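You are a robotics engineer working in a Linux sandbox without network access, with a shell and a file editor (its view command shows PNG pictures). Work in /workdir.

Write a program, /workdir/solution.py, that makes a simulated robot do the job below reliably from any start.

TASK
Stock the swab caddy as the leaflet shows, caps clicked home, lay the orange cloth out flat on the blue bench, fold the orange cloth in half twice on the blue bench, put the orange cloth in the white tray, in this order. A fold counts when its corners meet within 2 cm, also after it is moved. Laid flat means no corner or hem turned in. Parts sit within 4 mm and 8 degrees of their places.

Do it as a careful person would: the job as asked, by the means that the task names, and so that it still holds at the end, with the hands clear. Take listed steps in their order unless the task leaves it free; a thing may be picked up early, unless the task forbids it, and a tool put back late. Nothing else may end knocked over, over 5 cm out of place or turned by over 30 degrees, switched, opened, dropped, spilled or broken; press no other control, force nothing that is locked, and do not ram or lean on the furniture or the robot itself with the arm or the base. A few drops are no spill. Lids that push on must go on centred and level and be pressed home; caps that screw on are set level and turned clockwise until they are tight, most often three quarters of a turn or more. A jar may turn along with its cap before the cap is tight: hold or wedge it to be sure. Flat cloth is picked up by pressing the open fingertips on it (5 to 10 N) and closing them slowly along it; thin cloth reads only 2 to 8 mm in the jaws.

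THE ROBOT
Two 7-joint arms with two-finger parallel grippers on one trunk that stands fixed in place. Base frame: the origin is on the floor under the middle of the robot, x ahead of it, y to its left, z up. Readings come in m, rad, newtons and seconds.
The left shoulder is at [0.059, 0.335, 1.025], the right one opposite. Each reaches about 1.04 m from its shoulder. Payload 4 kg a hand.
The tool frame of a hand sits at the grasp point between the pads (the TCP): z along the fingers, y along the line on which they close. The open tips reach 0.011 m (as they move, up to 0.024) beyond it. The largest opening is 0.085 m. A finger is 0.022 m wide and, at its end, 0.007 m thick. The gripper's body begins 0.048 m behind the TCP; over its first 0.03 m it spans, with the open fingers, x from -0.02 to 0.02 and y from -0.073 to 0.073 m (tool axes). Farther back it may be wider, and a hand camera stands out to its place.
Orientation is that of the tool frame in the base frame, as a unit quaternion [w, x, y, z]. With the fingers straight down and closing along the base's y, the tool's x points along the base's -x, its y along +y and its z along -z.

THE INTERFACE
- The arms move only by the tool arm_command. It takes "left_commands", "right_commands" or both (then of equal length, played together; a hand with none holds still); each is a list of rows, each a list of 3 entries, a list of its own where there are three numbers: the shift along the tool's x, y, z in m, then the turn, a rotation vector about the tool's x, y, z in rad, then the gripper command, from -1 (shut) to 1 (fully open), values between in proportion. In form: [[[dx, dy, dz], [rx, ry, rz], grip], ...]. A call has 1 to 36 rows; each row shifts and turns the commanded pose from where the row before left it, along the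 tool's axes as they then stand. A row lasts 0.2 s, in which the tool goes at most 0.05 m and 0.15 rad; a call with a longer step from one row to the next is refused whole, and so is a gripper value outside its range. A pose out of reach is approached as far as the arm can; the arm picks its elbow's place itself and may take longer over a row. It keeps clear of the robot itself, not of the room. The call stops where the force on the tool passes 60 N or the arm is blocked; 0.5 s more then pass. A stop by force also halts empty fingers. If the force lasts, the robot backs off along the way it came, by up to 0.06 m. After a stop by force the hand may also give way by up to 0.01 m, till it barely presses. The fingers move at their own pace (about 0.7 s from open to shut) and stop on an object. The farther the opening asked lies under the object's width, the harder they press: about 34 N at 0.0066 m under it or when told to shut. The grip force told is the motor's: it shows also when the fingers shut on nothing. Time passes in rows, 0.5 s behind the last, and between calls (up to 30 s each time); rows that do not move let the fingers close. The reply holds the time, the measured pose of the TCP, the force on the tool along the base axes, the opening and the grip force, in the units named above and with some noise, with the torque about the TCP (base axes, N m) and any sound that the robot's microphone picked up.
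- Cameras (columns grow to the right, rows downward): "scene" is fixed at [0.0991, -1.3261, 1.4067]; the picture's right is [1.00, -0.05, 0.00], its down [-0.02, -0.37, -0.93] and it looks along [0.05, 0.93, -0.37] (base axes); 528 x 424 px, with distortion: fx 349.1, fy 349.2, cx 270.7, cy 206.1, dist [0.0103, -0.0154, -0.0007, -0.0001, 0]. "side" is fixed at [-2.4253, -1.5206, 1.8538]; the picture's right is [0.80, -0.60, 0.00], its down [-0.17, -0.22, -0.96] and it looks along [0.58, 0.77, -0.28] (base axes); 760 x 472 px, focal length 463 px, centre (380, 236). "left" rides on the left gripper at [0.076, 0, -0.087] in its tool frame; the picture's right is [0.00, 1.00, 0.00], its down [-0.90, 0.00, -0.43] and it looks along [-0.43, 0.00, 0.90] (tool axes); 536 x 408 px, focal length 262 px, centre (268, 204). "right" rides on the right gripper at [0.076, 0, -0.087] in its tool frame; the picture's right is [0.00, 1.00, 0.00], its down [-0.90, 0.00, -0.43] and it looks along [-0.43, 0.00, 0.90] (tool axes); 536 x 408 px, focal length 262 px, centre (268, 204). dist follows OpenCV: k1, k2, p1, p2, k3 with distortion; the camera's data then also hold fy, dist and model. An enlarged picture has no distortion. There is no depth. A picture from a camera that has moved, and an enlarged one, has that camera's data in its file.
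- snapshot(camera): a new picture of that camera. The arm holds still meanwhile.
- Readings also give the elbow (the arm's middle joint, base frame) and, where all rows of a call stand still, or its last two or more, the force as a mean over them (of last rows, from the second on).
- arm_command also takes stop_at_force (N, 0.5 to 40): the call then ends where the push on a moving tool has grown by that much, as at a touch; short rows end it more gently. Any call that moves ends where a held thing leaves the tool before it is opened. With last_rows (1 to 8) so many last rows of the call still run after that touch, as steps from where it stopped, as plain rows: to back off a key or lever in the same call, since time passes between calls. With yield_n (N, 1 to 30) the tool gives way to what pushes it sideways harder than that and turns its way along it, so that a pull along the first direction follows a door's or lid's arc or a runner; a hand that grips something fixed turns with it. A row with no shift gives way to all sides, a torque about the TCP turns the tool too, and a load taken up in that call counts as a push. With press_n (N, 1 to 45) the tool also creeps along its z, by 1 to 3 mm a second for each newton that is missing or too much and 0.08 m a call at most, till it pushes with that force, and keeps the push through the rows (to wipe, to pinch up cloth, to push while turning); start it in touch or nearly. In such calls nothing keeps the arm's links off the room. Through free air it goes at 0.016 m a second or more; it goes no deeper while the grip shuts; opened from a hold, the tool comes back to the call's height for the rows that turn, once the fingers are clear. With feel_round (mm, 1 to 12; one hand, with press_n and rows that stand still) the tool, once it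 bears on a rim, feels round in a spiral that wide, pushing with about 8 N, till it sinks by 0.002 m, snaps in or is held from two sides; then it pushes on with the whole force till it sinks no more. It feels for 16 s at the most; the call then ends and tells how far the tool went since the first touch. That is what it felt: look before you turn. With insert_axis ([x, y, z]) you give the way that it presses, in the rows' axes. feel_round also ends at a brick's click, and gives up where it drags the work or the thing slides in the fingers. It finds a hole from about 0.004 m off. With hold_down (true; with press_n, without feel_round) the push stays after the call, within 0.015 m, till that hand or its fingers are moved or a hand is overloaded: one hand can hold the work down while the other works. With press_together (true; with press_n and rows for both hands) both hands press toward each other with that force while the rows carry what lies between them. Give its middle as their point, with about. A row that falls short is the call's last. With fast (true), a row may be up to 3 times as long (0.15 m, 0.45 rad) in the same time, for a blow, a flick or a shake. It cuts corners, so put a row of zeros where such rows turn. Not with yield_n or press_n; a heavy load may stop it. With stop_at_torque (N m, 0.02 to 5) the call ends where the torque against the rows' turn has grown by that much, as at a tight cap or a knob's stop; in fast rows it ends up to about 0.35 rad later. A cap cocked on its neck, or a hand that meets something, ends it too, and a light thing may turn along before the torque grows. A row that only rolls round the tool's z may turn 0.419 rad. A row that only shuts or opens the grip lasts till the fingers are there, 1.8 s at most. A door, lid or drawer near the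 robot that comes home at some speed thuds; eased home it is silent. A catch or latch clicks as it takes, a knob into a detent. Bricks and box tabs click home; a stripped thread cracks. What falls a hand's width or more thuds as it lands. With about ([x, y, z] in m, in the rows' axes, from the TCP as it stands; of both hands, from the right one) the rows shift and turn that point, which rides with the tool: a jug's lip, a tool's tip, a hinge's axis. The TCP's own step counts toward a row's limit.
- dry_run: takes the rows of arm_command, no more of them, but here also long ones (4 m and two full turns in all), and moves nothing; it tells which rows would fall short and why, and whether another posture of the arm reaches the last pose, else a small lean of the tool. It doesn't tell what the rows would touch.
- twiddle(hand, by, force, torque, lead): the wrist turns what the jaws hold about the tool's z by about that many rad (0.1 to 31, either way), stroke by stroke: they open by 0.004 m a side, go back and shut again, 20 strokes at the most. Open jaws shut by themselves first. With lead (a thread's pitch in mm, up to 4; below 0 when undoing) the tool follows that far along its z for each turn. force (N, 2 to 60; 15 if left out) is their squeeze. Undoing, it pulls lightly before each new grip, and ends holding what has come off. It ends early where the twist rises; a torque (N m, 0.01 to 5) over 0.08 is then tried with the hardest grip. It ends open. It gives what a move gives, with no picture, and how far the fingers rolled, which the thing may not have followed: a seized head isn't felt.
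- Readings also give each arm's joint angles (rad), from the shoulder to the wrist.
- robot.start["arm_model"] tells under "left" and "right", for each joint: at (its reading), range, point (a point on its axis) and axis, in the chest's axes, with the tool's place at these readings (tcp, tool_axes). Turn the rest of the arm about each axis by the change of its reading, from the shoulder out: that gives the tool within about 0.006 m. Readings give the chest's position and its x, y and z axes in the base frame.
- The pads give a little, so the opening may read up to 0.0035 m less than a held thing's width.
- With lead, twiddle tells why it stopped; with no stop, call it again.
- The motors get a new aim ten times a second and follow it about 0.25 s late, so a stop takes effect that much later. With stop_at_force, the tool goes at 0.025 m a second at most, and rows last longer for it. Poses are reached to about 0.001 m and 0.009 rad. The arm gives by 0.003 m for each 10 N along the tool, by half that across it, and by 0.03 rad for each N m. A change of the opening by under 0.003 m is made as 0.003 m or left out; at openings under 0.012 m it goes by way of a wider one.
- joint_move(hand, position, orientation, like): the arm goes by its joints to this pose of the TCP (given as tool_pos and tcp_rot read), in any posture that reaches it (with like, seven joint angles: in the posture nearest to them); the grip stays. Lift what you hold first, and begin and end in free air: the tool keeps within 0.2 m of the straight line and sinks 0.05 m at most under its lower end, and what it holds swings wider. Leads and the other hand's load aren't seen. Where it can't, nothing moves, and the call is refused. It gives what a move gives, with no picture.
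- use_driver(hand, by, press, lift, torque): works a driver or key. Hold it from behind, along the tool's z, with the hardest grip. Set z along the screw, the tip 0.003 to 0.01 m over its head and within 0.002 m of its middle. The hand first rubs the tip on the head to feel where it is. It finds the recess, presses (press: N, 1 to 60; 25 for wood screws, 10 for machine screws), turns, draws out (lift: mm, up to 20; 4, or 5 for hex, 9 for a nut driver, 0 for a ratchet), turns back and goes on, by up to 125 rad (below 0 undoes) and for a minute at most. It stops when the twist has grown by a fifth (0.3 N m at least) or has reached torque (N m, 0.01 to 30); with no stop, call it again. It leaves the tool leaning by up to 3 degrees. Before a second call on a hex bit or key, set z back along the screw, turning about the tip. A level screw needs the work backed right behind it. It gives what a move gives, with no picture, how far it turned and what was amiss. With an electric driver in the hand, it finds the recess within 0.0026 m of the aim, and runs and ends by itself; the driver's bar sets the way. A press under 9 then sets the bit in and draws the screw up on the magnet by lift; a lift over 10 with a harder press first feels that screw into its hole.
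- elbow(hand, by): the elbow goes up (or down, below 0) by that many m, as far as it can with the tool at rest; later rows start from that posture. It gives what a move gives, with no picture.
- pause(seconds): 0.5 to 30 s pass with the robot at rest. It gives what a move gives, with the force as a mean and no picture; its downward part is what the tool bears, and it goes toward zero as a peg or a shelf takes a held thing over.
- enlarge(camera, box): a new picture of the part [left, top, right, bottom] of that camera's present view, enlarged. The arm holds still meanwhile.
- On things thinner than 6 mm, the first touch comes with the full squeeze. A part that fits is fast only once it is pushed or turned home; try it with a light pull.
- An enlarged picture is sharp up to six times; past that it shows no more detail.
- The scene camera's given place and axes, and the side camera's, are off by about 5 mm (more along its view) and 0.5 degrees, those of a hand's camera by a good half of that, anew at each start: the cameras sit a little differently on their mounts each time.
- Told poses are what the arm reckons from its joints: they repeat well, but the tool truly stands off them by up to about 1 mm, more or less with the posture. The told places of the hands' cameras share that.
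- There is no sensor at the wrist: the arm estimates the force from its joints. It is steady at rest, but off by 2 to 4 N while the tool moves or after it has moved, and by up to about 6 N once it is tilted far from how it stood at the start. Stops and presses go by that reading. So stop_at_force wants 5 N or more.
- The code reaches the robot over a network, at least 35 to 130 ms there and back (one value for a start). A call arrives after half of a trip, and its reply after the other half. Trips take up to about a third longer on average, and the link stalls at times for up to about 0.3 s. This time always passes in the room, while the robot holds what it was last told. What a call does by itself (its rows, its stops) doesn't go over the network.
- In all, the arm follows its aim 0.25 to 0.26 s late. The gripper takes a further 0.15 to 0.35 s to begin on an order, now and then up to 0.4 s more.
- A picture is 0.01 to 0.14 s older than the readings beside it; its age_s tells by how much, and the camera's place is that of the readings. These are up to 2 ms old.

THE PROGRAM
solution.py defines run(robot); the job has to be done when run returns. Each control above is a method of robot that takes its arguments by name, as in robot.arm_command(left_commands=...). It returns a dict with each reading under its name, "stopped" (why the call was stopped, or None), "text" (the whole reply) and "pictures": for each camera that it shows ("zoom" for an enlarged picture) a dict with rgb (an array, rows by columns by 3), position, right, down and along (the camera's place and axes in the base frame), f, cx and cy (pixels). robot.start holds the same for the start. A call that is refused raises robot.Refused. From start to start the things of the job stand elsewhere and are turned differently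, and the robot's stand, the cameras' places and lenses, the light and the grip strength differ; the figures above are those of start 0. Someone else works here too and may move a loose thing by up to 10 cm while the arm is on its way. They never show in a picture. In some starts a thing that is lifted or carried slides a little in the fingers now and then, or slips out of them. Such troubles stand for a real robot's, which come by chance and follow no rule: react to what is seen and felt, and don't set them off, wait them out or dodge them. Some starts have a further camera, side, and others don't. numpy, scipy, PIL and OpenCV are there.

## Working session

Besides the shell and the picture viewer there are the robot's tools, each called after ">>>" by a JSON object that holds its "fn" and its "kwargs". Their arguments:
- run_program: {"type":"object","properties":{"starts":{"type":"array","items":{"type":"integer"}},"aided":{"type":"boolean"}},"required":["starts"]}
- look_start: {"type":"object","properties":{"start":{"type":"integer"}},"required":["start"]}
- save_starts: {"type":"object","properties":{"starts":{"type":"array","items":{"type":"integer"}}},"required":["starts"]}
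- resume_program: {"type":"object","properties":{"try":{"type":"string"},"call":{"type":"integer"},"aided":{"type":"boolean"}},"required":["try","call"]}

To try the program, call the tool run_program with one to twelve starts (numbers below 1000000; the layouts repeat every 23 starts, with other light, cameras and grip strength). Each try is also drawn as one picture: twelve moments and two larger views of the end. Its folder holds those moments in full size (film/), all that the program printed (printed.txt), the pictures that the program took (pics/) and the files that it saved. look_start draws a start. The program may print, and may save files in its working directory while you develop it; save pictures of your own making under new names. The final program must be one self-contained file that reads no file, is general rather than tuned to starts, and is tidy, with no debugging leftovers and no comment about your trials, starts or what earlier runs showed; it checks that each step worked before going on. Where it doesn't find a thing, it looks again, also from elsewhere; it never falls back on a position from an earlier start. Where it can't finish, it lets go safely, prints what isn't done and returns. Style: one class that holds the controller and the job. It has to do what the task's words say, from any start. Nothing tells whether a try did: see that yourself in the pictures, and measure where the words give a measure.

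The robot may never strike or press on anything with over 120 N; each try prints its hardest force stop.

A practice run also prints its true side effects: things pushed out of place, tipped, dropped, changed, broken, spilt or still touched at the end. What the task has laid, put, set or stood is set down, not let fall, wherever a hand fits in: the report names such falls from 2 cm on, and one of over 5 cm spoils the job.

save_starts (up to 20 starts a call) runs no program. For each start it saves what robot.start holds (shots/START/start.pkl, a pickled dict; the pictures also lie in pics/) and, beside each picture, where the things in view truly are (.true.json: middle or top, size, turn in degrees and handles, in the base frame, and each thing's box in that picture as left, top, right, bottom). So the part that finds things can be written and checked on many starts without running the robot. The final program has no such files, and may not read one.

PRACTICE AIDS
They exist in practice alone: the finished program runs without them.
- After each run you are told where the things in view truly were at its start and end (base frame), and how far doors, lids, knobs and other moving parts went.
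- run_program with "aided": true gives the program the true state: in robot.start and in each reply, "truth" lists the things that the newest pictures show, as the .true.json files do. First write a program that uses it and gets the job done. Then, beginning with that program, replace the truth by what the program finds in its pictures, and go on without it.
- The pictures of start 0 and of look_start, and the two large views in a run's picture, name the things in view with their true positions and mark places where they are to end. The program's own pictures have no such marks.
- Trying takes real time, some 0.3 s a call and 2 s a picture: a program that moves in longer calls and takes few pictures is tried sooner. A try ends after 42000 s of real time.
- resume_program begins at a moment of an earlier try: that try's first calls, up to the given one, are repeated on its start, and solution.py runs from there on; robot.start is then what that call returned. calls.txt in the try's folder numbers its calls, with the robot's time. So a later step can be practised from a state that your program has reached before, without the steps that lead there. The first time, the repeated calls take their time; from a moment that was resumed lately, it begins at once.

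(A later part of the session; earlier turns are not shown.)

```bash
cd /workdir && ls && wc -l src/*.py && cat build.sh && cat src/5_stock.py
```

```text
__pycache__
base.py
build.sh
cad.py
cs.sh
ed.py
fs.py
fs2.py
fs3.py
kin.py
lg.sh
mont.py
old
pics
pl.py
r.sh
runs
s.sh
sh.py
shots
simik.py
simik2.py
simik3.py
simik4.py
solution.py
src
start0
summ.py
t.py
t1.py
t10.py
t2.py
t3.py
t4.py
t5.py
t6.py
t7.py
t8.py
t9.py
tl.py
v
x1.py
x1_fold2.py
x2.py
x_cad.py
x_cl.py
x_drop.py
x_fail.py
   189 src/1_geometry.py
   299 src/2_caddy.py
   162 src/3_cloth.py
   148 src/4_robot.py
   421 src/5_stock.py
   448 src/6_cloth.py
    25 src/9_end.py
    57 src/dev.py
  1692 src/lib.py
  3441 total
#!/bin/bash
# build.sh           -> clean solution.py
# build.sh dev [x.py] -> with the logging harness (and an experiment file)
cd /workdir; cat src/[0-9]*.py > src/lib.py
if [ "$1" = dev ]; then cat src/lib.py src/dev.py $2 > solution.py; else cp src/lib.py solution.py; fi
python3 -m py_compile solution.py && wc -l solution.py
    # ------------------------------------------------------------ finding the caddy and its parts

    def find_caddy(self, hand):
        """Finds the caddy, feels its height and calibrates the hand's camera on its edges."""
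        for y in (0.3, 0.05, 0.55):
            self.move(hand, ([0.6, y * SIDE[hand], 1.04], attitude(0, 20)))
            view = self.look(hand)
            self.caddy = rough_caddy(view, np.arange(0.66, 0.9, 0.015))
            if self.caddy is not None:
                break
        else:
            raise Unfinished("the caddy was not found")
        pictures = [view.picture] + self.circle_caddy(hand, 22)
        self.caddy, self.mount[hand], _ = fit_caddy(pictures, self.caddy, self.mount[hand], True, True)
        angles = attitude(self.caddy[3], 20)
        edge = rotation_of(angles).apply([-0.011, 0, fingertip_depth(0)])
        spot = from_caddy(self.caddy, [-0.018, 0.028]) - edge
        self.opening[hand] = 0.0
        self.travel(hand, spot + 0.03 * UP, angles, self.caddy[2] + 0.15)
        if self.feel(hand, spot - 0.025 * UP, angles):
            raise Unfinished("the caddy was not felt where it was seen")
        self.caddy[2] = self.pose(hand)[0][2] + edge[2]
        self.caddy, self.mount[hand], _ = fit_caddy(pictures, self.caddy, self.mount[hand], True)
        self.bench = self.caddy[2] - CADDY_HEIGHT - BOARD_THICKNESS
        self.shift(hand, 0.03 * UP)

    def circle_caddy(self, hand, lean):
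        """Three pictures of the caddy, between which the hand turns its camera round."""
        toward = bearing(self.caddy[:3] - shoulder(hand))
        pictures = []
        for spin in (80, 0, -80):
            angles = attitude(toward + SIDE[hand] * spin, lean, toward)
            self.move(hand, (viewpoint(self.caddy[:3], angles, 0.27, 120), angles))
            pictures.append(self.look(hand, self.caddy[:3], 0.12).picture)
        return pictures

    def calibrate(self, hand):
        """Calibrates a further hand's camera on the caddy."""
        _, mount, share = fit_caddy(self.circle_caddy(hand, 36), self.caddy, self.mount[hand], True)
        if share > 0.3:
            self.mount[hand] = mount
        self.park(hand, flipped=False)

    def track_caddy(self, view, hand):
        """Corrects the caddy's pose from a picture, and with it what stands on its board; False if it is unclear."""
        caddy, _, share = fit_caddy([view.picture], self.caddy, self.mount[hand])
        if share < 0.3:
            rough = rough_caddy(view, [self.caddy[2]])
            if rough is not None:
                caddy, _, share = fit_caddy([view.picture], rough, self.mount[hand])
        if share < 0.3:
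            return False
        for thing in self.loose:
            thing.foot = at_height(from_caddy(caddy, to_caddy(self.caddy, thing.foot)), thing.foot[2])
        self.caddy = caddy
        return True

    def seat(self, kind, hole):
        """Where a part's foot is once it is home."""
        return from_caddy(self.caddy, HOLES[hole]) + (PARTS[kind].seat - HOLE_DEPTH) * UP

    def survey(self, hand, aside=0.0):
        """Looks from three sides for the parts that are not in the caddy yet."""
        middle = from_caddy(self.caddy, BOARD_MIDDLE) + [-0.025, aside, 0]
        self.opening[hand] = FULL_OPENING
        views = []
        for tilt in (0, 25, -25):
            angles = np.array([0.0, 16.0, tilt])
            self.travel(hand, viewpoint(middle, angles, 0.38, 135), angles, self.bench + 0.2)
            views.append(self.look(hand, middle, 0.19))
        if not aside:
            self.track_caddy(views[0], hand)
            self.grey = board_grey(views[0], self.caddy)
        spots = on_ground(self.caddy, middle[:2] + grid(np.arange(-0.16, 0.22, 0.003), np.arange(-0.26, 0.26, 0.003)))
        for view in views:
            self.tell_colours(view)
            for image in view.maps.values():
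                image *= above_fingers(view)
            for kind, hole in self.stocked:
                blank_out(view, kind, self.seat(kind, hole), UP)
        self.loose = []
        for kind in PARTS:
            for _ in range(sum(step[0] == kind and step not in self.stocked for step in LEAFLET)):
                trials = [find_part(views, kind, spots, lying) for lying in (False, True)]
                thing = max(trials, key=lambda trial: trial.score - 0.1 * trial.lying)
                if thing.score - 0.1 * thing.lying > 0.35:
                    self.loose.append(thing)
                    for view in views:
                        blank_out(view, kind, thing.foot, thing.axis)
        self.holders = self.holders or [(to_caddy(self.caddy, thing.foot), PARTS[thing.kind].holder)
                                        for thing in self.loose if PARTS[thing.kind].holder and not thing.lying]

    def tell_colours(self, view):
        """Gives a picture its colour maps, allowing for its exposure."""
        ground = view.rgb[..., 1][above_fingers(view) & ~yellow_mask(view.rgb)]
        exposure = np.clip(np.median(ground) / self.grey[1], 0.75, 1.1) if len(ground) else 1.0
        view.maps = colour_maps(view, self.grey * exposure)

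    def locate(self, hand, kind):
        """A loose part of this kind: the one last seen, else one found on the board or beside it."""
        for aside in (None, 0.0, -0.25, 0.2):
            if aside is not None:
                self.survey(hand, aside)
            things = [thing for thing in self.loose if thing.kind == kind]
            for thing in sorted(things, key=lambda thing: -thing.lying - thing.foot[1]):
                if not thing.lying or self.inspect(hand, thing):
                    return thing
        raise Unfinished(f"the {kind} was not found")

    def inspect(self, hand, thing):
        """Looks at a lying part from straight above; False if it is not there."""
        middle, angles = thing.foot + PARTS[thing.kind].length / 2 * thing.axis, attitude(0, 15)
        self.opening[hand] = FULL_OPENING
        self.travel(hand, *within_reach(hand, viewpoint(middle, angles, 0.26, 150), angles), self.bench + 0.16)
        return self.sight(hand, thing, 180)

    def sight(self, hand, thing, spread=15):
        """Corrects a part's pose from close by; False if it is no longer there."""
        part = PARTS[thing.kind]
        if thing.lying:
            middle = thing.foot + sum(part.bands[0][:2]) / 2 * thing.axis
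            view = self.look(hand, middle, length(middle - thing.foot) + 0.03)
            self.tell_colours(view)
            spots = on_ground(self.caddy, middle[:2] + grid(*[np.arange(-0.014, 0.0141, 0.002)] * 2))
            found = find_part([view], thing.kind, spots, True, bearing(thing.axis) + np.array([-spread, spread + 1]))
            if found.score > 0.55:
                thing.foot, thing.axis = found.foot, found.axis
            return found.score > 0.45
        view = self.look(hand, thing.foot + part.length * UP, part.width / 2 + 0.016)
        foot = find_rim(view, thing.kind, thing.foot, 0.008)
        thing.foot = thing.foot if foot is None else foot
        return foot is not None

    def is_home(self, hand, kind, hole):
        """Whether the part is seen in its place in the caddy."""
        seat, angles = self.seat(kind, hole), attitude(0, 20)
        top = seat + PARTS[kind].length * UP
        self.travel(hand, viewpoint(top, angles, 0.19, 120), angles, self.bench + 0.18)
        view = self.look(hand, top - 0.015 * UP, 0.04)
        self.tell_colours(view)
        spots = seat + at_height(grid([-0.002, 0.002], [-0.002, 0.002]), 0.0)
        return (find_part([view], kind, spots, False).score > 0.38
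                and (not PARTS[kind].rims or find_rim(view, kind, seat, 0.005) is not None))

    # ------------------------------------------------------------ stocking the caddy

    def obstacles(self, *but):
        """What stands on the bench, as upright cylinders: rows of x, y, radius and top."""
        ground = self.caddy[2] - CADDY_HEIGHT
        rows = [np.r_[from_caddy(self.caddy, [0, y])[:2], 0.04, self.caddy[2]] for y in np.linspace(-0.07, 0.07, 9)]
        standing = [(kind, self.seat(kind, hole)) for kind, hole in self.stocked]
        for thing in self.loose:
            part = PARTS[thing.kind]
            if any(thing is other for other in but):
                continue
            if thing.lying:
                rows += [np.r_[(thing.foot + t * thing.axis)[:2], part.width / 2, thing.foot[2] + part.width / 2]
                         for t in np.linspace(0, part.length, 8)]
            else:
                standing.append((thing.kind, thing.foot))
        rows += [np.r_[foot[:2], PARTS[kind].width / 2, foot[2] + PARTS[kind].length] for kind, foot in standing]
        rows += [np.r_[from_caddy(self.caddy, spot)[:2], 0.012, ground + top] for spot, top in self.holders]
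        if self.tray is not None:
            rim = grid(*[np.linspace(-1, 1, 15)] * 2)
            rows += [np.r_[x, y, 0.003, z] for x, y, z in from_caddy(self.tray, rim[np.abs(rim).max(1) == 1] * TRAY_HALF)]
        return np.array(rows)

    def hold_position(self, thing, foot, axis, angles):
        """The TCP position for holding a part that has this foot and axis."""
        part = PARTS[thing.kind]
        beyond = min(0.012, part.width / 2 - 0.0035) if thing.lying else 0.012
        return foot + part.grasp * axis - rotation_of(angles).apply(UP) * (fingertip_depth(part.width) - beyond)

    def room(self, hand, thing, foot, axis, angles, opening, obstacles):
        """How good a hold is, in mm: its clearance as far as that matters, less what it lacks in reach."""
        position = self.hold_position(thing, foot, axis, angles)
        others = obstacles[(length(obstacles[:, :2] - foot[:2]) > 0.006) | (obstacles[:, 2] > 0.03)]
        free = clearance(rotation_of(angles).apply(hand_points(opening)) + position, others)
        beyond = max(overreach(hand, position + rise * UP, angles) for rise in (0.0, 0.03 if thing.lying else 0.12))
        return 1000 * (min(free, 0.004) - 0.004 - 2 * max(beyond, 0.0))

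    def plan_transfer(self, hand, thing, seat, obstacles):
        """The hand's attitudes for taking and for seating a part, or None if no hold is free and within reach."""
        width = PARTS[thing.kind].width
        spins = self.caddy[3] + np.arange(-90, 91, 10)
        if thing.lying:
            takes = [(lean, spin_along(thing.axis), lean - 90) for lean in (80, 70, 60)]
        else:
            takes = [(lean, spin, lean) for lean in (20, 25, 30) for spin in spins]
        puts = {(lean, spin): self.room(hand, thing, seat, UP, attitude(spin, lean), width + 0.007, obstacles)
                for lean in {take[0] for take in takes}
                for spin in (self.caddy[3:] if thing.kind == "brush" else spins)}
        best_value, best = -np.inf, None
        for lean, spin, slant in takes:
            take = self.room(hand, thing, thing.foot, thing.axis, attitude(spin, slant), width + 0.012, obstacles)
            for (put_lean, put_spin), put in puts.items():
                value = take + put - abs(slant) / 3 - abs(put_spin) / 30 - abs(put_spin - spin) / 4 * (not thing.lying)
                if put_lean == lean and min(take, put) > -5 and value > best_value:
                    best_value, best = value, (attitude(spin, slant), attitude(put_spin, lean))
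        return best

    def take(self, hand, thing, angles):
        """Comes down on a part in stages, looking again at each, and grips it; False if that failed."""
        part = PARTS[thing.kind]

        def hold(rise=0.0):
            turn = angle_between(heading(angles[0]), thing.axis) if thing.lying else 0.0
            aligned = attitude(angles[0] + turn, angles[1:] @ heading(angles[0]))
            return self.hold_position(thing, thing.foot, thing.axis, aligned) + rise * UP, aligned

        self.opening[hand] = part.width + 0.012
        over = self.bench + 0.16
        self.travel(hand, *within_reach(hand, *hold(over - hold()[0][2])), over)
        if not thing.lying and not self.sight(hand, thing):
            return False
        for rise in (0.03 + (part.length - part.grasp) * (not thing.lying), 0.0):
            if hold(rise)[0][2] > over - 0.02:
                continue
            self.move(hand, (at_height(hold()[0], self.pose(hand)[0][2]), self.pose(hand)[1]))
            if not self.come_down(hand, *hold(rise)):
                self.set_opening([hand], part.width + 0.005)
                if not self.come_down(hand, *hold(rise)):
                    return False
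            if (rise or not thing.lying) and not self.sight(hand, thing):
                return False
        if not thing.lying:
            self.move(hand, hold())
        self.set_opening([hand], 0.0)
        self.note_grip(hand, thing.foot, thing.axis)
        return self.holds(hand, thing.kind)

    def come_down(self, hand, position, angles):
        """Lowers the hand gently to a pose; False if something keeps it well above."""
        self.feel(hand, position, angles)
        return self.pose(hand)[0][2] < position[2] + 0.006

    def holds(self, hand, kind):
        return -0.007 < self.state[hand + "_opening"] - PARTS[kind].width < 0.003

    def note_grip(self, hand, foot, axis):
        """Remembers how the held part sits in the tool frame."""
        position, angles = self.pose(hand)
        self.held = rotation_of(angles).inv().apply([foot - position, axis])

    def carry(self, hand, thing, foot, angles):
        """Carries the held part's foot to a place, no higher than its way needs; False if it was lost."""
        here, now = self.pose(hand)
        position = foot - rotation_of(angles).apply(self.held[0])
        obstacles = np.r_[self.obstacles(thing), [[*here[:2], 1.0, self.bench]]]
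        points = np.r_[hand_points(PARTS[thing.kind].width), body_points(thing.kind, *self.held)]
        for over in np.arange(max(here[2] + 0.02, position[2]), here[2] + 0.3, 0.005):
            way = [within_reach(hand, at_height(here, over), now), within_reach(hand, at_height(position, over), angles)]
            if all(clearance(rotation_of(pose[3:]).apply(points) + pose[:3], obstacles) > 0.008
                   for pose in np.linspace(np.concatenate(way[0]), np.concatenate(way[1]), 16)):
                break
        self.move(hand, (here + 0.012 * UP, now), *way, (position, angles), step=0.025)
        return self.holds(hand, thing.kind)

    def set_down(self, hand, thing, foot, angles):
        """Sets the held part down with its foot here and lets go."""
        if self.carry(hand, thing, foot + (PARTS[thing.kind].holder * (not thing.lying) + 0.01) * UP, angles):
            self.feel(hand, foot - rotation_of(angles).apply(self.held[0]) - 0.015 * UP, angles)
        self.let_go(hand, thing.kind)

    def let_go(self, hand, kind):
        """Opens just enough to free the part and withdraws."""
        self.set_opening([hand], max(PARTS[kind].width + 0.007, self.opening[hand]))
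        position, angles = self.pose(hand)
        position = position + 0.02 * UP - 0.03 * rotation_of(angles).apply(UP) * (length(angles[1:]) > 45)
        self.move(hand, (position, angles), within_reach(hand, at_height(position, self.bench + 0.18), angles))

    def best_hold(self, hand, thing, obstacles):
        """The most room that a hold of the part has where it is, and the hand's attitude for that hold."""
        if thing.lying:
            holds = [attitude(spin_along(thing.axis), lean) for lean in (0, -10, 10, -20, 20, -30, 30, -40, 40)]
        else:
            holds = [attitude(spin, lean) for lean in (20, 35) for spin in sorted(range(-90, 91, 15), key=abs)]
        opening = PARTS[thing.kind].width + 0.012
        return max(((self.room(hand, thing, thing.foot, thing.axis, angles, opening, obstacles), angles)
                    for angles in holds), key=lambda hold: hold[0])

    def move_aside(self, hand, thing, angles):
        """Takes a part and sets it down on the bare bench, a lying one turned so that it can be stood up from there."""
        part, obstacles = PARTS[thing.kind], self.obstacles(thing)
        view, slant = self.overview(hand, self.caddy[1]), angles[1:] @ heading(angles[0])
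        spots = on_ground(self.caddy, from_caddy(self.caddy, grid(np.arange(-0.22, -0.05, 0.02), [-0.2, 0.19, 0.22])))
        for spot in spots[np.argsort(length(spots - thing.foot))]:
            around = spot + at_height(0.06 * heading(np.arange(0, 360, 15)), 0.0)
            if shows_bench(view, around).mean() < 0.95 or clearance(spot[None], obstacles) < 0.075:
                continue
            for spin in (-180, 0, -90, 90) if thing.lying else (0,):
                axis = at_height(heading(spin), 0.0) if thing.lying else UP
                foot = spot + thing.lying * (part.width / 2 * UP - part.grasp * axis)
                if all(self.room(hand, thing, foot, axis, attitude(spin, lean), part.width + 0.012, obstacles) > -2
                       for lean in (slant, -30 if thing.lying else 20)):
                    if self.take(hand, thing, angles):
                        return self.set_down(hand, thing, foot, attitude(spin, slant))
                    return self.let_go(hand, thing.kind)
        raise Unfinished(f"there is no room to set the {thing.kind} down")

    def draw_clear(self, hand, thing):
        """Presses the shut fingertips on a lying part that is hemmed in, and slides or rolls it into the open."""
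        def worth(shift, angles):
            follows = (shift + (shift @ thing.axis) * thing.axis) / 2
            shares = np.linspace(0, 1, 6)
            gaps = [clearance(core + share * follows, obstacles) for share in shares]
            fingers = rotation_of(angles).apply(hand_points(0.0)) + fingertips_at(top, angles)[0]
            free = min(clearance(fingers + share * shift, obstacles) for share in shares)
            moved = SimpleNamespace(kind=thing.kind, foot=thing.foot + follows, axis=thing.axis, lying=True)
            squeeze = min(min(gaps) - min(gaps[0], part.width / 2), 0.0) + 2 * min(free, 0.0)
            return max(self.best_hold(hand, moved, obstacles)[0], -15) + 1000 * squeeze - 30 * length(shift)

        part, obstacles = PARTS[thing.kind], self.obstacles(thing)
        core = thing.foot + np.outer(np.linspace(0, part.length, 12), thing.axis)
        top = thing.foot + part.grasp * thing.axis + part.width / 2 * UP
        ways = [0.03 * thing.axis, 0.06 * thing.axis, 0.09 * thing.axis, 0.024 * np.cross(UP, thing.axis)]
        spins = (bearing(thing.axis) + np.array([0, 45, 90, 135]) + 90) % 180 - 90
        shift, angles = max(((sign * way, within_reach(hand, top + sign * way + 0.04 * UP, attitude(spin))[1])
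                             for way in ways for sign in (1, -1) for spin in spins), key=lambda move: worth(*move))
        self.opening[hand] = 0.0
        self.travel(hand, *fingertips_at(top + 0.04 * UP, angles), self.bench + 0.16)
        if not self.feel(hand, *fingertips_at(top - 0.008 * UP, angles)) and self.fingertips(hand)[2] < top[2] + 0.007:
            self.play({hand: [self.row(hand)] * 5}, press_n=5)
            self.shift(hand, shift, step=0.005, press_n=5)
        self.shift(hand, 0.015 * UP, step=0.005)
        self.move(hand, within_reach(hand, at_height(self.pose(hand)[0], self.bench + 0.18), angles))

    def make_room(self, hand, thing):
        """Moves a part that cannot be stocked from where it is or, if it is hemmed in, what is most in the way."""
        room = self.best_hold(hand, thing, self.obstacles(thing))[0]
        gains = [(self.best_hold(hand, thing, self.obstacles(thing, other))[0] - room, other) for other in self.loose
                 if other.lying or not PARTS[other.kind].holder]
        for other in [thing] + [other for gain, other in sorted(gains, key=lambda pair: -pair[0]) if gain > 1]:
            room, angles = self.best_hold(hand, other, self.obstacles(other))
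            if room > -4:
                return self.move_aside(hand, other, angles)
        if thing.lying:
            self.draw_clear(hand, thing)

    def aim(self, hand, thing, hole, angles):
        """From beside its hole, the pose that seats the held part, by what the camera shows of both."""
        part, seat = PARTS[thing.kind], self.seat(thing.kind, hole)
        if not thing.lying:
            self.track_caddy(self.look(hand), hand)
            seat = self.seat(thing.kind, hole)
            position, now = self.pose(hand)
            top = position + rotation_of(now).apply(self.held[0] + part.length * self.held[1])
            view = self.look(hand, (top + seat + (part.mouth - part.seat) * UP) / 2, 0.04)
            self.note_grip(hand, *find_held(view, thing.kind, top - part.length * UP, at_height(heading(now[0]), 0.0)))
            host = find_rim(view, part.host, self.seat(part.host, hole), 0.004) if part.host else None
            seat = seat if host is None else at_height(host, seat[2])
        upright = Rotation.from_rotvec(np.cross(rotation_of(angles).apply(self.held[1]), UP)) * rotation_of(angles)
        return seat - upright.apply(self.held[0]), attitude_of(upright)

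    def insert(self, hand, thing, hole, angles):
        """Lowers the held part into its place, trying beside it where it catches; False if it did not get home."""
        part = PARTS[thing.kind]
        depth = part.mouth - part.seat
        beside = (depth + 0.012) * UP - at_height(0.018 * heading(angles[0]), 0.0)
        self.clicked = False
        for nudge in 0.001 * np.array([(0, 0), (0, 0), (1.5, 0), (-1.5, 0), (0, 1.5), (0, -1.5), (3, 0), (-3, 0)]):
            if not self.carry(hand, thing, self.seat(thing.kind, hole) + beside, angles):
                return False
            home, upright = self.aim(hand, thing, hole, angles)
            home[:2] += nudge
            for _ in range(2):
                self.move(hand, (home + (depth + 0.012) * UP, upright))
            for force in (TOUCH_FORCE, 11):
                if self.pose(hand)[0][2] > home[2] + 0.003:
                    self.feel(hand, home - 0.025 * UP, upright, force)
            if thing.lying and self.pose(hand)[0][2] > home[2] + depth / 2:
                self.play({hand: [self.row(hand)] * 3}, press_n=8, feel_round=5,
                          insert_axis=rotation_of(upright).inv().apply(-UP).tolist())
            if self.pose(hand)[0][2] < home[2] + depth / 2:
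                if not part.host or self.press_home(hand) or self.pose(hand)[0][2] < home[2] + 0.001:
                    return True
            self.move(hand, (at_height(self.pose(hand)[0], home[2] + depth + 0.012), upright), step=0.015)
        return False

    def press_home(self, hand):
        """Pushes the held cap straight down, giving way sideways, till it clicks; False if it did not."""
        to_tool = rotation_of(self.pose(hand)[1]).inv()
        pushed = np.zeros(3)
        while not self.clicked and pushed[2] > -0.05 and self.state[hand + "_force"][2] < 48:
            push = at_height(np.clip(0.0005 * np.array(self.state[hand + "_force"][:2]), -0.003, 0.003), -0.007)
            if not self.play({hand: [self.row(hand, to_tool.apply(push)), self.row(hand), self.row(hand)]}):
                return self.clicked
            pushed += push
        self.play({hand: [self.row(hand, to_tool.apply(-pushed / 4))] * 4})
        return self.clicked

    def stock_part(self, hand, kind, hole):
        """One attempt at one step of the leaflet; True if the part is then seen in its place."""
        thing = self.locate(hand, kind)
        plan = self.plan_transfer(hand, thing, self.seat(kind, hole), self.obstacles(thing))
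        done = False
        if plan is not None:
            taken = self.take(hand, thing, plan[0])
            if taken and not self.insert(hand, thing, hole, plan[1]) and self.holds(hand, kind):
                self.set_down(hand, thing, thing.foot, plan[0])
            else:
                self.let_go(hand, kind)
                done = taken and self.is_home(hand, kind, hole)
        else:
            self.make_room(hand, thing)
        self.loose = [other for other in self.loose if done and other is not thing]
        return done

    def stock_caddy(self):
        hand = "left"
        for each in HANDS:
            self.get_ready(each)
        self.find_caddy(hand)
        self.park(hand, flipped=False)
        self.calibrate("right")
        for kind, hole in LEAFLET:
            if not any(self.stock_part(hand, kind, hole) for _ in range(12)):
                raise Unfinished(f"the {kind} is not home in the caddy")
            self.stocked.append((kind, hole))
        self.steps_done = 1
```

```bash
cd /workdir && cat src/1_geometry.py src/2_caddy.py
```

```text
"""Stocks the swab caddy, lays the orange cloth flat, folds it twice and puts it in the tray."""
from types import SimpleNamespace

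import cv2
import numpy as np
from scipy import ndimage
from scipy.optimize import least_squares
from scipy.spatial.transform import Rotation

STEPS = ("stock the swab caddy", "lay the cloth flat", "fold it once", "fold it again", "put it in the tray")
HANDS = ("left", "right")
SIDE = {"left": 1.0, "right": -1.0}
UP = np.array([0.0, 0.0, 1.0])
FINGERS_DOWN = Rotation.from_euler("x", np.pi)
ELBOW_UP = [-0.1, 0.5, -0.6, 1.4, 0.3, 1.1, -0.5]
WRIST_FLIPPED = [-0.8, 0.5, -1.3, 1.7, -2.6, -1.2, 1.0]
ELBOW_SWING = 30
WRIST_BEHIND_TCP = 0.3095
WRIST_REACH = 0.722
WRIST_NEAREST = 0.253
CAMERA_IN_TOOL = np.array([0.076, 0.0, -0.087])
CAMERA_PITCH = 25.5
FULL_OPENING = 0.085
TOUCH_FORCE = 6.0


class Unfinished(Exception):
    """A step that could not be completed."""


class Setback(Exception):
    """A move with the cloth that went wrong, after which the cloth is put down and looked at anew."""


# ---------------------------------------------------------------- geometry

def heading(degrees):
    angle = np.radians(degrees)
    return np.stack([np.cos(angle), np.sin(angle)], -1)


def bearing(vector):
    return float(np.degrees(np.arctan2(vector[1], vector[0])))


def length(vector):
    return np.linalg.norm(vector, axis=-1)


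def unit(vector):
    return vector / (length(vector)[..., None] + 1e-12)


def at_height(xy, z):
    xy = np.asarray(xy, float)[..., :2]
    return np.concatenate([xy, np.broadcast_to(z, xy.shape[:-1])[..., None]], -1)


def grid(xs, ys):
    return np.stack(np.meshgrid(xs, ys, indexing="ij"), -1).reshape(-1, 2)


def ramp(value, low, high):
    return np.clip((value - low) / (high - low), 0.0, 1.0)


def attitude(spin, lean=0.0, toward=None):
    """A hand's attitude: its spin about the vertical and the lean of its fingers along x and y, in degrees."""
    return np.r_[spin, lean * heading(spin if toward is None else toward)]


def spin_along(direction, hand="left", flipped=False):
    """The spin that turns the camera's side of the hand this way, within what the wrist can turn."""
    least = -40 if flipped else -205
    return SIDE[hand] * ((SIDE[hand] * bearing(direction) - least) % 360 + least)


def turned(vector, degrees):
    c, s = heading(degrees)
    return np.asarray(vector)[..., :2] @ [[c, s], [-s, c]]


def angle_between(first, second):
    return (bearing(second) - bearing(first) + 180) % 360 - 180


def rotation_of(angles):
    lean = Rotation.from_rotvec([angles[2], -angles[1], 0.0], degrees=True)
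    return lean * Rotation.from_euler("z", angles[0], degrees=True) * FINGERS_DOWN


def attitude_of(rotation):
    fingers = rotation.apply(UP)
    lean = np.degrees(np.arctan2(length(fingers[:2]), -fingers[2])) * heading(bearing(fingers))
    upright = Rotation.from_rotvec([lean[1], -lean[0], 0.0], degrees=True).inv() * rotation
    return np.r_[bearing(upright.apply([1.0, 0.0, 0.0])), lean]


def shoulder(hand):
    return np.array([0.059, 0.335 * SIDE[hand], 1.025])


def overreach(hand, position, angles):
    """By how much this pose lies beyond the arm's reach; below zero if it is within."""
    return length(position - WRIST_BEHIND_TCP * rotation_of(angles).apply(UP) - shoulder(hand)) - WRIST_REACH


def within_reach(hand, position, angles):
    """This pose, with the fingers leaned outward as far as the arm needs to reach it."""
    outward = np.r_[0.0, unit((position - shoulder(hand))[:2])]
    trials = [angles + extra * outward for extra in range(0, 60, 2)]
    return position, next((trial for trial in trials if overreach(hand, position, trial) < -0.005), trials[-1])


def fingertip_depth(opening):
    """How far the fingertips stand beyond the TCP at this opening."""
    return np.sqrt(0.0575 ** 2 - (opening / 2 - 0.0057) ** 2) - 0.033


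def fingertips_at(spot, angles):
    """The pose in which the lowest edge of the shut fingertips lies on this spot."""
    rotation = rotation_of(angles)
    edge = -0.011 * np.clip(10 * rotation.apply([1.0, 0.0, 0.0])[2], -1, 1)
    return spot - rotation.apply([edge, 0.0, fingertip_depth(0.0)]), angles


def hand_points(opening):
    """Points on the fingers, the gripper's body and its camera, in the tool frame."""
    half, tip = opening / 2, fingertip_depth(opening)
    profile = np.array([(0.011, half + 0.0075, tip), (0.011, half + 0.0075, tip - 0.018),
                        (0.011, half + 0.014, tip - 0.022), (0.0135, half + 0.016, tip - 0.037),
                        (0.0135, half + 0.031, tip - 0.048), (0.02, 0.069, -0.068), (0.02, 0.069, -0.09)])
    points = []
    for x, y, z in np.linspace(profile[:-1], profile[1:], 4).reshape(-1, 3):
        ys = np.linspace(half if z > tip - 0.045 else 0.0, y, 3)
        points.append(at_height(grid([-x, 0.0, x], np.r_[ys, -ys]), z))
    for z in np.arange(-0.07, -0.32, -0.025):
        points.append(at_height((0.04 if z > -0.14 else 0.05) * heading(np.arange(0, 360, 30)), z))
    for z in (-0.11, -0.077):
        points.append(at_height(grid([0.056, 0.076, 0.096], np.linspace(-0.045, 0.045, 5)), z))
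    return np.concatenate(points)


def clearance(points, obstacles):
    """The least distance of these points from upright cylinders, given as rows of x, y, radius and top."""
    beside = length(points[:, None, :2] - obstacles[:, :2]) - obstacles[:, 2]
    return np.maximum(beside, points[:, 2:] - obstacles[:, 3]).min()


def viewpoint(target, angles, distance, row):
    """The TCP position from which a hand's camera sees the target at this distance and picture row."""
    pitch = np.radians(CAMERA_PITCH) + np.arctan((row - 204) / 262)
    return target - rotation_of(angles).apply(CAMERA_IN_TOOL + distance * np.array([-np.sin(pitch), 0, np.cos(pitch)]))


# ---------------------------------------------------------------- pictures

def view_of(picture, mount):
    """A picture with its camera's place, corrected by the shift and turn of the camera on its mount."""
    axes = np.array([picture["right"], picture["down"], picture["along"]], float).T
    return SimpleNamespace(
        picture=picture, rgb=picture["rgb"], f=picture["f"], centre=np.array([picture["cx"], picture["cy"]]),
        position=np.array(picture["position"]) + axes @ mount[:3],
        axes=axes @ Rotation.from_rotvec(mount[3:]).as_matrix())


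def project(view, points):
    local = (np.asarray(points) - view.position) @ view.axes
    return view.centre + view.f * local[..., :2] / np.maximum(local[..., 2:], 1e-3)


def on_plane(view, pixels, z):
    rays = at_height((np.asarray(pixels, float) - view.centre) / view.f, 1.0) @ view.axes.T
    return view.position + rays * ((z - view.position[2]) / rays[..., 2])[..., None]


def sample(view, image, points):
    """The image's values where these points show; nan outside it."""
    if image.ndim == 3:
        return np.stack([sample(view, image[..., c], points) for c in range(image.shape[2])], -1)
    pixels = project(view, points) - 0.5
    return ndimage.map_coordinates(image, [pixels[..., 1], pixels[..., 0]], np.float32, order=1, cval=np.nan)


def above_fingers(view):
    """A mask of the picture's rows that the hand's own fingers never cover."""
    rows = (np.arange(view.rgb.shape[0]) - view.centre[1]) / view.f < 0.12
    return np.repeat(rows[:, None], view.rgb.shape[1], 1)


# ---------------------------------------------------------------- the caddy and its parts

# The caddy in its own frame: x to its back, y to its left, origin in the middle of its top.
CADDY_HALF = (0.038, 0.098)
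CADDY_HEIGHT = 0.034
HOLE_DEPTH = 0.028
HOLES = {
    "spray": (0.0, 0.068, 0.0192),
    "left tube": (0.014, 0.016, 0.0096),
    "right tube": (0.014, -0.030, 0.0096),
    "torch": (0.014, -0.076, 0.011),
    "vial": (-0.021, -0.007, 0.011),
    "brush": (-0.022, -0.053, 0.0073),
}
BOARD_MIDDLE = (-0.1, 0.0)
BOARD_HALF = (0.15, 0.125)
BOARD_THICKNESS = 0.008

# Each part along its axis, from its foot up. grasp and width: where it is held and how wide it is there;
# seat and mouth: the heights over the hole's floor at which its foot ends and enters; host: the part it caps;
# holder: the height of the fixture it stands in; rims and arcs: (height, radius) of the circles that show
# whole and half from above; clarity: the least that its rims stand out;
# bands: (from, to, radius, colour, whether its upper end shows that colour); flanks: bands that show once it lies.
PARTS = {
    "spray": SimpleNamespace(
        length=0.102, grasp=0.062, width=0.036, seat=0.0, mouth=HOLE_DEPTH, host=None, holder=0.0,
        rims=3 * [(0.074, 0.018)] + [(0.079, 0.011), (0.1, 0.007)], arcs=[(0.002, 0.018)], clarity=0.09,
        bands=[(0.0, 0.082, 0.018, "white", True)], flanks=[(0.087, 0.101, 0.007, "white", True)]),
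    "cap": SimpleNamespace(
        length=0.029, grasp=0.020, width=0.027, seat=0.078, mouth=0.102, host="spray", holder=0.0,
        rims=[(0.0285, 0.0134)], arcs=[(0.0, 0.0134)], clarity=0.3,
        bands=[(0.0, 0.029, 0.0134, "blue", True)], flanks=[]),
    "brush": SimpleNamespace(
        length=0.101, grasp=0.062, width=0.013, seat=0.0, mouth=HOLE_DEPTH, host=None, holder=0.0,
        rims=[], arcs=[], clarity=0.0,
        bands=[(0.0, 0.070, 0.0065, "green", False), (0.082, 0.101, 0.006, "white", True)], flanks=[]),
    "swab": SimpleNamespace(
        length=0.076, grasp=0.068, width=0.018, seat=0.019, mouth=0.075, host="tube", holder=0.05,
        rims=[(0.076, 0.0089)], arcs=[(0.056, 0.009)], clarity=0.3,
        bands=[(0.056, 0.076, 0.009, "red", True)], flanks=[(0.003, 0.05, 0.0012, "pale", False)]),
    "vial": SimpleNamespace(
        length=0.056, grasp=0.050, width=0.023, seat=0.0, mouth=HOLE_DEPTH, host=None, holder=0.0,
        rims=[(0.0555, 0.0114)], arcs=[(0.045, 0.0114), (0.001, 0.010)], clarity=0.23,
        bands=[(0.0, 0.044, 0.010, "purple", False), (0.045, 0.056, 0.0114, "white", True)], flanks=[]),
    "torch": SimpleNamespace(
        length=0.085, grasp=0.074, width=0.027, seat=0.0, mouth=HOLE_DEPTH, host=None, holder=0.0,
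        rims=[(0.084, 0.0134), (0.085, 0.0112)], arcs=[(0.001, 0.010)], clarity=0.3,
        bands=[(0.0, 0.084, 0.011, "black", False), (0.085, 0.085, 0.011, "white", True)],
        flanks=[(0.068, 0.084, 0.0168, "black", False)]),
    "tube": SimpleNamespace(
        length=0.075, grasp=0.063, width=0.017, seat=0.0, mouth=HOLE_DEPTH, host=None, holder=0.02,
        rims=[(0.075, 0.0085), (0.075, 0.0066)], arcs=[(0.068, 0.0087), (0.052, 0.0087)], clarity=0.21,
        bands=[(0.052, 0.068, 0.0087, "white", False)], flanks=[(0.001, 0.048, 0.008, "pale", False)]),
}
LEAFLET = [("tube", "left tube"), ("tube", "right tube"), ("swab", "left tube"), ("swab", "right tube"),
           ("spray", "spray"), ("cap", "spray"), ("torch", "torch"), ("vial", "vial"), ("brush", "brush")]


def from_caddy(caddy, points):
    """Points of the caddy's top in the base frame; caddy is its x, y, z and yaw in degrees."""
    c, s = heading(caddy[3])
    return at_height(np.asarray(points, float)[..., :2] @ [[c, s], [-s, c]] + caddy[:2], caddy[2])


def to_caddy(caddy, points):
    c, s = heading(caddy[3])
    return (points[..., :2] - caddy[:2]) @ [[c, -s], [s, c]]


def on_ground(caddy, points):
    """These points set down on the caddy, on its board or on the bench."""
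    local = to_caddy(caddy, points)
    off_caddy, off_board = (np.abs(local) > CADDY_HALF).any(-1), (np.abs(local - BOARD_MIDDLE) > BOARD_HALF).any(-1)
    return at_height(points, caddy[2] - CADDY_HEIGHT * off_caddy - BOARD_THICKNESS * off_board)


def yellow_mask(rgb):
    r, g, b = np.moveaxis(rgb.astype(np.float32) + 1, -1, 0)
    return (np.minimum(r, g) - b > 0.25 * np.maximum(r, g)) & (g > 0.76 * r) & (r > 0.8 * g) & (g > 90)


def caddy_edges():
    """Points on the edges of the caddy's top, and the way out of the yellow at each."""
    points, normals = [], []
    for axis in (0, 1):
        along = np.eye(2)[1 - axis]
        for normal in (np.eye(2)[axis], -np.eye(2)[axis]):
            for t in np.arange(0.012 - CADDY_HALF[1 - axis], CADDY_HALF[1 - axis] - 0.01, 0.004):
                points.append(normal * CADDY_HALF[axis] + along * t)
                normals.append(normal)
            for t in (-0.004, 0.0, 0.004):
                points.append(HOLES["brush"][:2] + normal * HOLES["brush"][2] + along * t)
                normals.append(-normal)
    ring = heading(np.arange(0, 360, 15))
    for name, (x, y, radius) in HOLES.items():
        if name != "brush":
            points.extend([x, y] + radius * ring)
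            normals.extend(-ring)
    return np.array(points), np.array(normals)


def rough_caddy(view, heights):
    """The caddy's pose from the yellow patch that has its shape at one of these heights, or None."""
    mask = yellow_mask(view.rgb)
    labels, count = ndimage.label(cv2.morphologyEx(np.uint8(mask), cv2.MORPH_CLOSE, np.ones((5, 5))))
    points, normals = caddy_edges()
    shifts = at_height(grid(*[np.arange(-0.014, 0.0141, 0.002)] * 2)[:, None], 0.0)
    best_score, best = 0.3, None
    for label in np.flatnonzero(np.bincount(labels.ravel())[1:] > 500) + 1:
        rows, columns = np.nonzero(labels == label)
        bright = mask * view.rgb[..., :2].sum(-1, dtype=np.float32)
        top = cv2.GaussianBlur(ramp(bright / np.percentile(bright[rows, columns] + 1, 70), 0.7, 0.95), (0, 0), 1.0)
        for z in heights:
            middle, (a, b), angle = cv2.minAreaRect(np.float32(on_plane(view, np.c_[columns, rows] + 0.5, z)[:, :2]))
            if abs(max(a, b) - 2 * CADDY_HALF[1]) > 0.02 or abs(min(a, b) - 2 * CADDY_HALF[0]) > 0.04:
                continue
            for yaw in angle + 90 * (a > b) + grid([0, 180], np.arange(-4, 5, 2)).sum(1):
                pose = np.r_[middle, z, (yaw + 180) % 360 - 180]
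                inner, outer = (sample(view, top, from_caddy(pose, points + k * normals) + shifts)
                                for k in (-0.0025, 0.0025))
                scores = np.nan_to_num(inner - outer).mean(1)
                if scores.max() > best_score:
                    best_score, best = scores.max(), pose + np.r_[shifts[scores.argmax(), 0], 0]
    return best


def seen_caddy_edges(view, caddy, span):
    """Where the caddy's edges show in the picture: their indices and pixels."""
    points, normals = caddy_edges()
    steps = np.linspace(-span, span, 25)
    lines = from_caddy(caddy, points[:, None] + steps[:, None] * normals[:, None])
    colours = sample(view, view.rgb, lines)
    inner = sample(view, np.float32(yellow_mask(view.rgb)), lines[:, 0]) > 0.9
    change = length(colours - colours[:, :3].mean(1, keepdims=True))
    slope = ndimage.gaussian_filter1d(np.nan_to_num(change), 1.5, axis=1, order=1, mode="nearest")
    slope *= np.exp(-0.5 * (steps / span) ** 2)
    weight = np.maximum(slope - 0.7 * slope.max(1, keepdims=True), 0) + 1e-9
    offset = weight @ steps / weight.sum(1)
    good = inner & np.isfinite(change).all(1) & (np.nan_to_num(change).max(1) > 25) & (np.abs(offset) < 0.8 * span)
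    return np.flatnonzero(good), project(view, from_caddy(caddy, points + offset[:, None] * normals))[good]


def fit_caddy(pictures, caddy, mount, fit_mount=False, fit_height=False):
    """The caddy's pose and the camera's mount that fit the pictures best, and the share of edges that agree."""
    points, normals = caddy_edges()
    state = np.r_[caddy, mount]
    free = np.r_[True, True, fit_height, True, [fit_mount] * 6]
    scale = np.r_[0.003, 0.003, 0.003, 1.0, [0.003] * 3, [0.005] * 3]
    tolerance = 0.0005 * np.sqrt(len(points))

    def residuals(values):
        state[free] = values * scale[free]
        misses = [0.4 * state[4:] / scale[4:]]
        for picture, (index, pixels) in zip(pictures, found):
            local = to_caddy(state, on_plane(view_of(picture, state[4:]), pixels, state[2]))
            misses.append(((local - points[index]) * normals[index]).sum(1) / tolerance)
        return np.concatenate(misses)

    for span in (0.007, 0.005, 0.003, 0.002):
        found = [seen_caddy_edges(view_of(picture, state[4:]), state[:4], span) for picture in pictures]
        fit = least_squares(residuals, state[free] / scale[free], loss="soft_l1", f_scale=0.0005 / tolerance)
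        misses = residuals(fit.x)[6:] * tolerance
    return state[:4], state[4:], np.sum(np.abs(misses) < 0.001) / (len(points) * len(pictures))


def board_grey(view, caddy):
    """The colour of the grey board in front of the caddy."""
    spots = from_caddy(caddy, grid(np.arange(-0.23, -0.06, 0.005), np.arange(-0.1, 0.1, 0.005)))
    return np.nanmedian(sample(view, view.rgb, spots - CADDY_HEIGHT * UP), 0)


def colour_maps(view, grey):
    """How well each pixel fits each colour name, given the colour that the board has in the picture."""
    r, g, b = np.moveaxis(cv2.GaussianBlur(np.float32(view.rgb), (0, 0), 0.7) / np.float32(grey) + 0.02, -1, 0)
    top, warm = np.maximum(np.maximum(r, g), b), np.minimum(r, g)
    lit = ramp(top, 0.2, 0.35)
    least = np.minimum(r, b)
    around = cv2.medianBlur(np.uint8(np.clip(120 * least, 90, 255)), 101) / 120
    return {
        "white": ramp(warm + 1.5 * np.clip(warm - b, -0.05, 0.2), 1.15, 1.4) * ramp(b / r, 0.62, 0.72),
        "pale": ramp(least / around, 1.05, 1.15),
        "black": ramp(top, 0.7, 0.5),
        "red": ramp((r - g) / r, 0.2, 0.4) * ramp((g - b) / r, 0.2, 0.1) * ramp((r - b) / r, 0.1, 0.3) * lit,
        "blue": ramp((b - r) / b, 0.48, 0.62) * ramp((b - g) / b, 0.15, 0.28) * lit,
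        "purple": ramp((np.minimum(r, b) - g) / top, 0.05, 0.15) * ramp(b / r, 0.9, 1.1) * lit,
        "green": ramp((g - np.maximum(r, b)) / g, 0.1, 0.25) * lit,
    }


def colour_scores(views, kind, feet, axes, lying):
    """How well the pictures show this part's colours inside its outline and not outside, for each trial pose."""
    def mean(colour, points):
        return np.nan_to_num(sample(view, view.maps[colour], np.array(points))).mean(0)

    total, weights = 0.0, 0.0
    for view in views:
        sight = unit(view.position - feet - PARTS[kind].grasp * axes)
        across = unit(np.cross(axes, sight + 1e-4))
        facing, upward = np.cross(across, axes), np.cross(sight, across)
        cosine = (axes * sight).sum(-1)
        for low, high, radius, colour, shows in PARTS[kind].bands + lying * PARTS[kind].flanks:
            side_area = 2 * radius * (high - low) * length(np.cross(axes, sight))
            end_area = np.pi * radius ** 2 * np.maximum(cosine, 0) * shows
            side = mean(colour, [feet + t * axes + radius * (c * across + s * facing)
                                 for t in low + (high - low) * np.array([0.1, 0.5, 0.9])
                                 for c, s in heading([45, 90, 135])])
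            end = mean(colour, [feet + high * axes + 0.8 * radius * (c * across + s * facing)
                                for c, s in heading(np.arange(0, 360, 45))]) if shows else 0.0
            outside = mean(colour, [feet + t * axes + radius * (c * across - s * np.sign(cosine)[:, None] * facing)
                                    + 0.003 * (c * across + s * upward)
                                    for t, first in ((high, 0), (low, 180))
                                    for c, s in heading(first + np.arange(0, 181, 45))])
            area = side_area + end_area + 1e-9
            total = total + np.sqrt(area) * ((side * side_area + end * end_area) / area - outside)
            weights = weights + np.sqrt(area)
    return total / weights


def find_part(views, kind, spots, lying, bearings=(0, 360)):
    """The pose on one of these spots, upright or lying within these bearings, that fits the pictures best."""
    part = PARTS[kind]
    bands = part.bands[:1] if lying else part.bands
    middle = lying * (bands[0][0] + bands[0][1]) / 2
    spots = spots + lying * part.width / 2 * UP
    presence = sum(np.nan_to_num(sample(view, view.maps[colour], spots + (not lying) * (low + high) / 2 * UP))
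                   for view in views for low, high, _, colour, _ in bands)
    spots = spots[np.argsort(-presence, kind="stable")[:300 if lying else 1500]]
    for spacing in (15, 2):
        axes = at_height(heading(np.arange(*bearings, spacing)), 0.0) if lying else UP[None]
        feet, axes = (spots[:, None] - middle * axes).reshape(-1, 3), np.tile(axes, (len(spots), 1))
        scores = colour_scores(views, kind, feet, axes, lying)
        spots = spots[np.argsort(-scores.reshape(len(spots), -1).max(1))[:16]]
    ticks = np.arange(-2, 3)
    dx, dy, turn = (t.ravel() for t in np.meshgrid(ticks, ticks, ticks if lying else [0]))
    for step in (0.002, 0.001):
        keep = np.argsort(-scores)[:8]
        centres = (feet[keep] + middle * axes[keep])[:, None] + step * np.c_[dx, dy, 0 * dx]
        axes = unit(axes[keep][:, None] + (30 * step * turn)[:, None] * np.cross(UP, axes[keep])[:, None])
        feet, axes = (centres - middle * axes).reshape(-1, 3), axes.reshape(-1, 3)
        scores = colour_scores(views, kind, feet, axes, lying)
    best = scores > scores.max() - 0.01
    best &= (length(feet - feet[scores.argmax()]) < 0.01) & (axes @ axes[scores.argmax()] > 0.95)
    return SimpleNamespace(kind=kind, foot=feet[best].mean(0), axis=unit(axes[best].mean(0)), lying=lying,
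                           score=scores.max())


def body_points(kind, foot, axis, start=0.0, margin=0.0):
    """Points on the cylinder that encloses a part, from a height on its axis to its top."""
    across = unit(np.cross(axis, [0.6, 0.8, 0.001]))
    ring = (PARTS[kind].width / 2 + margin) * heading(np.arange(0, 360, 30)) @ [across, np.cross(axis, across)]
    return np.concatenate([foot + t * axis + ring for t in np.linspace(start - margin, PARTS[kind].length + margin, 6)])


def blank_out(view, kind, foot, axis):
    """Clears a part that has been identified from the picture's colour maps."""
    start = PARTS[kind].bands[0][0] * axis[2]
    outline = cv2.convexHull(np.int32(project(view, body_points(kind, foot, axis, start, 0.003))))
    for image in view.maps.values():
        cv2.fillConvexPoly(image, outline, 0)


def circle_contrast(view, circles, feet, axes, angles):
    """How clearly these circles of a nearly upright part stand out in the picture, for each trial pose."""
    image = np.log(cv2.GaussianBlur(np.float32(view.rgb), (0, 0), 0.8) + 20)
    ring = at_height(heading(angles), 0.0)
    ring = ring - (axes @ ring.T)[..., None] * UP
    score = 0.0
    for height, radius in circles:
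        centres = (feet + height * axes)[:, None]
        inner, outer = (sample(view, image, centres + (radius + k) * ring) for k in (-0.0004, 0.0004))
        contrast = length(np.nan_to_num(inner - outer))
        score = score + (contrast / (contrast + 0.06)).mean(1) / len(circles)
    return score


def find_rim(view, kind, foot, span):
    """An upright part's foot near this one, from the circles at its top; None if they do not show."""
    usual = None
    for reach, step in ((span, 0.0007), (0.0007, 0.00015)):
        feet = foot + at_height(grid(*[np.arange(-reach, reach + 1e-6, step)] * 2), 0.0)
        scores = circle_contrast(view, PARTS[kind].rims, feet, UP[None], np.arange(0, 360, 10))
        foot, usual = feet[scores.argmax()], usual or np.median(scores)
    return foot if scores.max() - usual > PARTS[kind].clarity else None


def find_held(view, kind, foot, forward):
    """The foot and axis of a part that hangs in the fingers, which let it shift and tip along forward."""
    part = PARTS[kind]
    seen = find_rim(view, kind, foot, 0.008)
    if seen is None:
        return foot, UP
    top = seen + part.length * UP
    tips = np.radians(np.arange(-15, 15.1, 0.25))
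    axes = np.outer(np.sin(tips), forward) + np.outer(np.cos(tips), UP)
    scores = circle_contrast(view, part.arcs, top - part.length * axes, axes, bearing(forward) + np.arange(-50, 51, 5))
    axis = axes[np.argmax(scores - 0.7 * np.abs(tips))]
    return top - part.length * axis, axis
```

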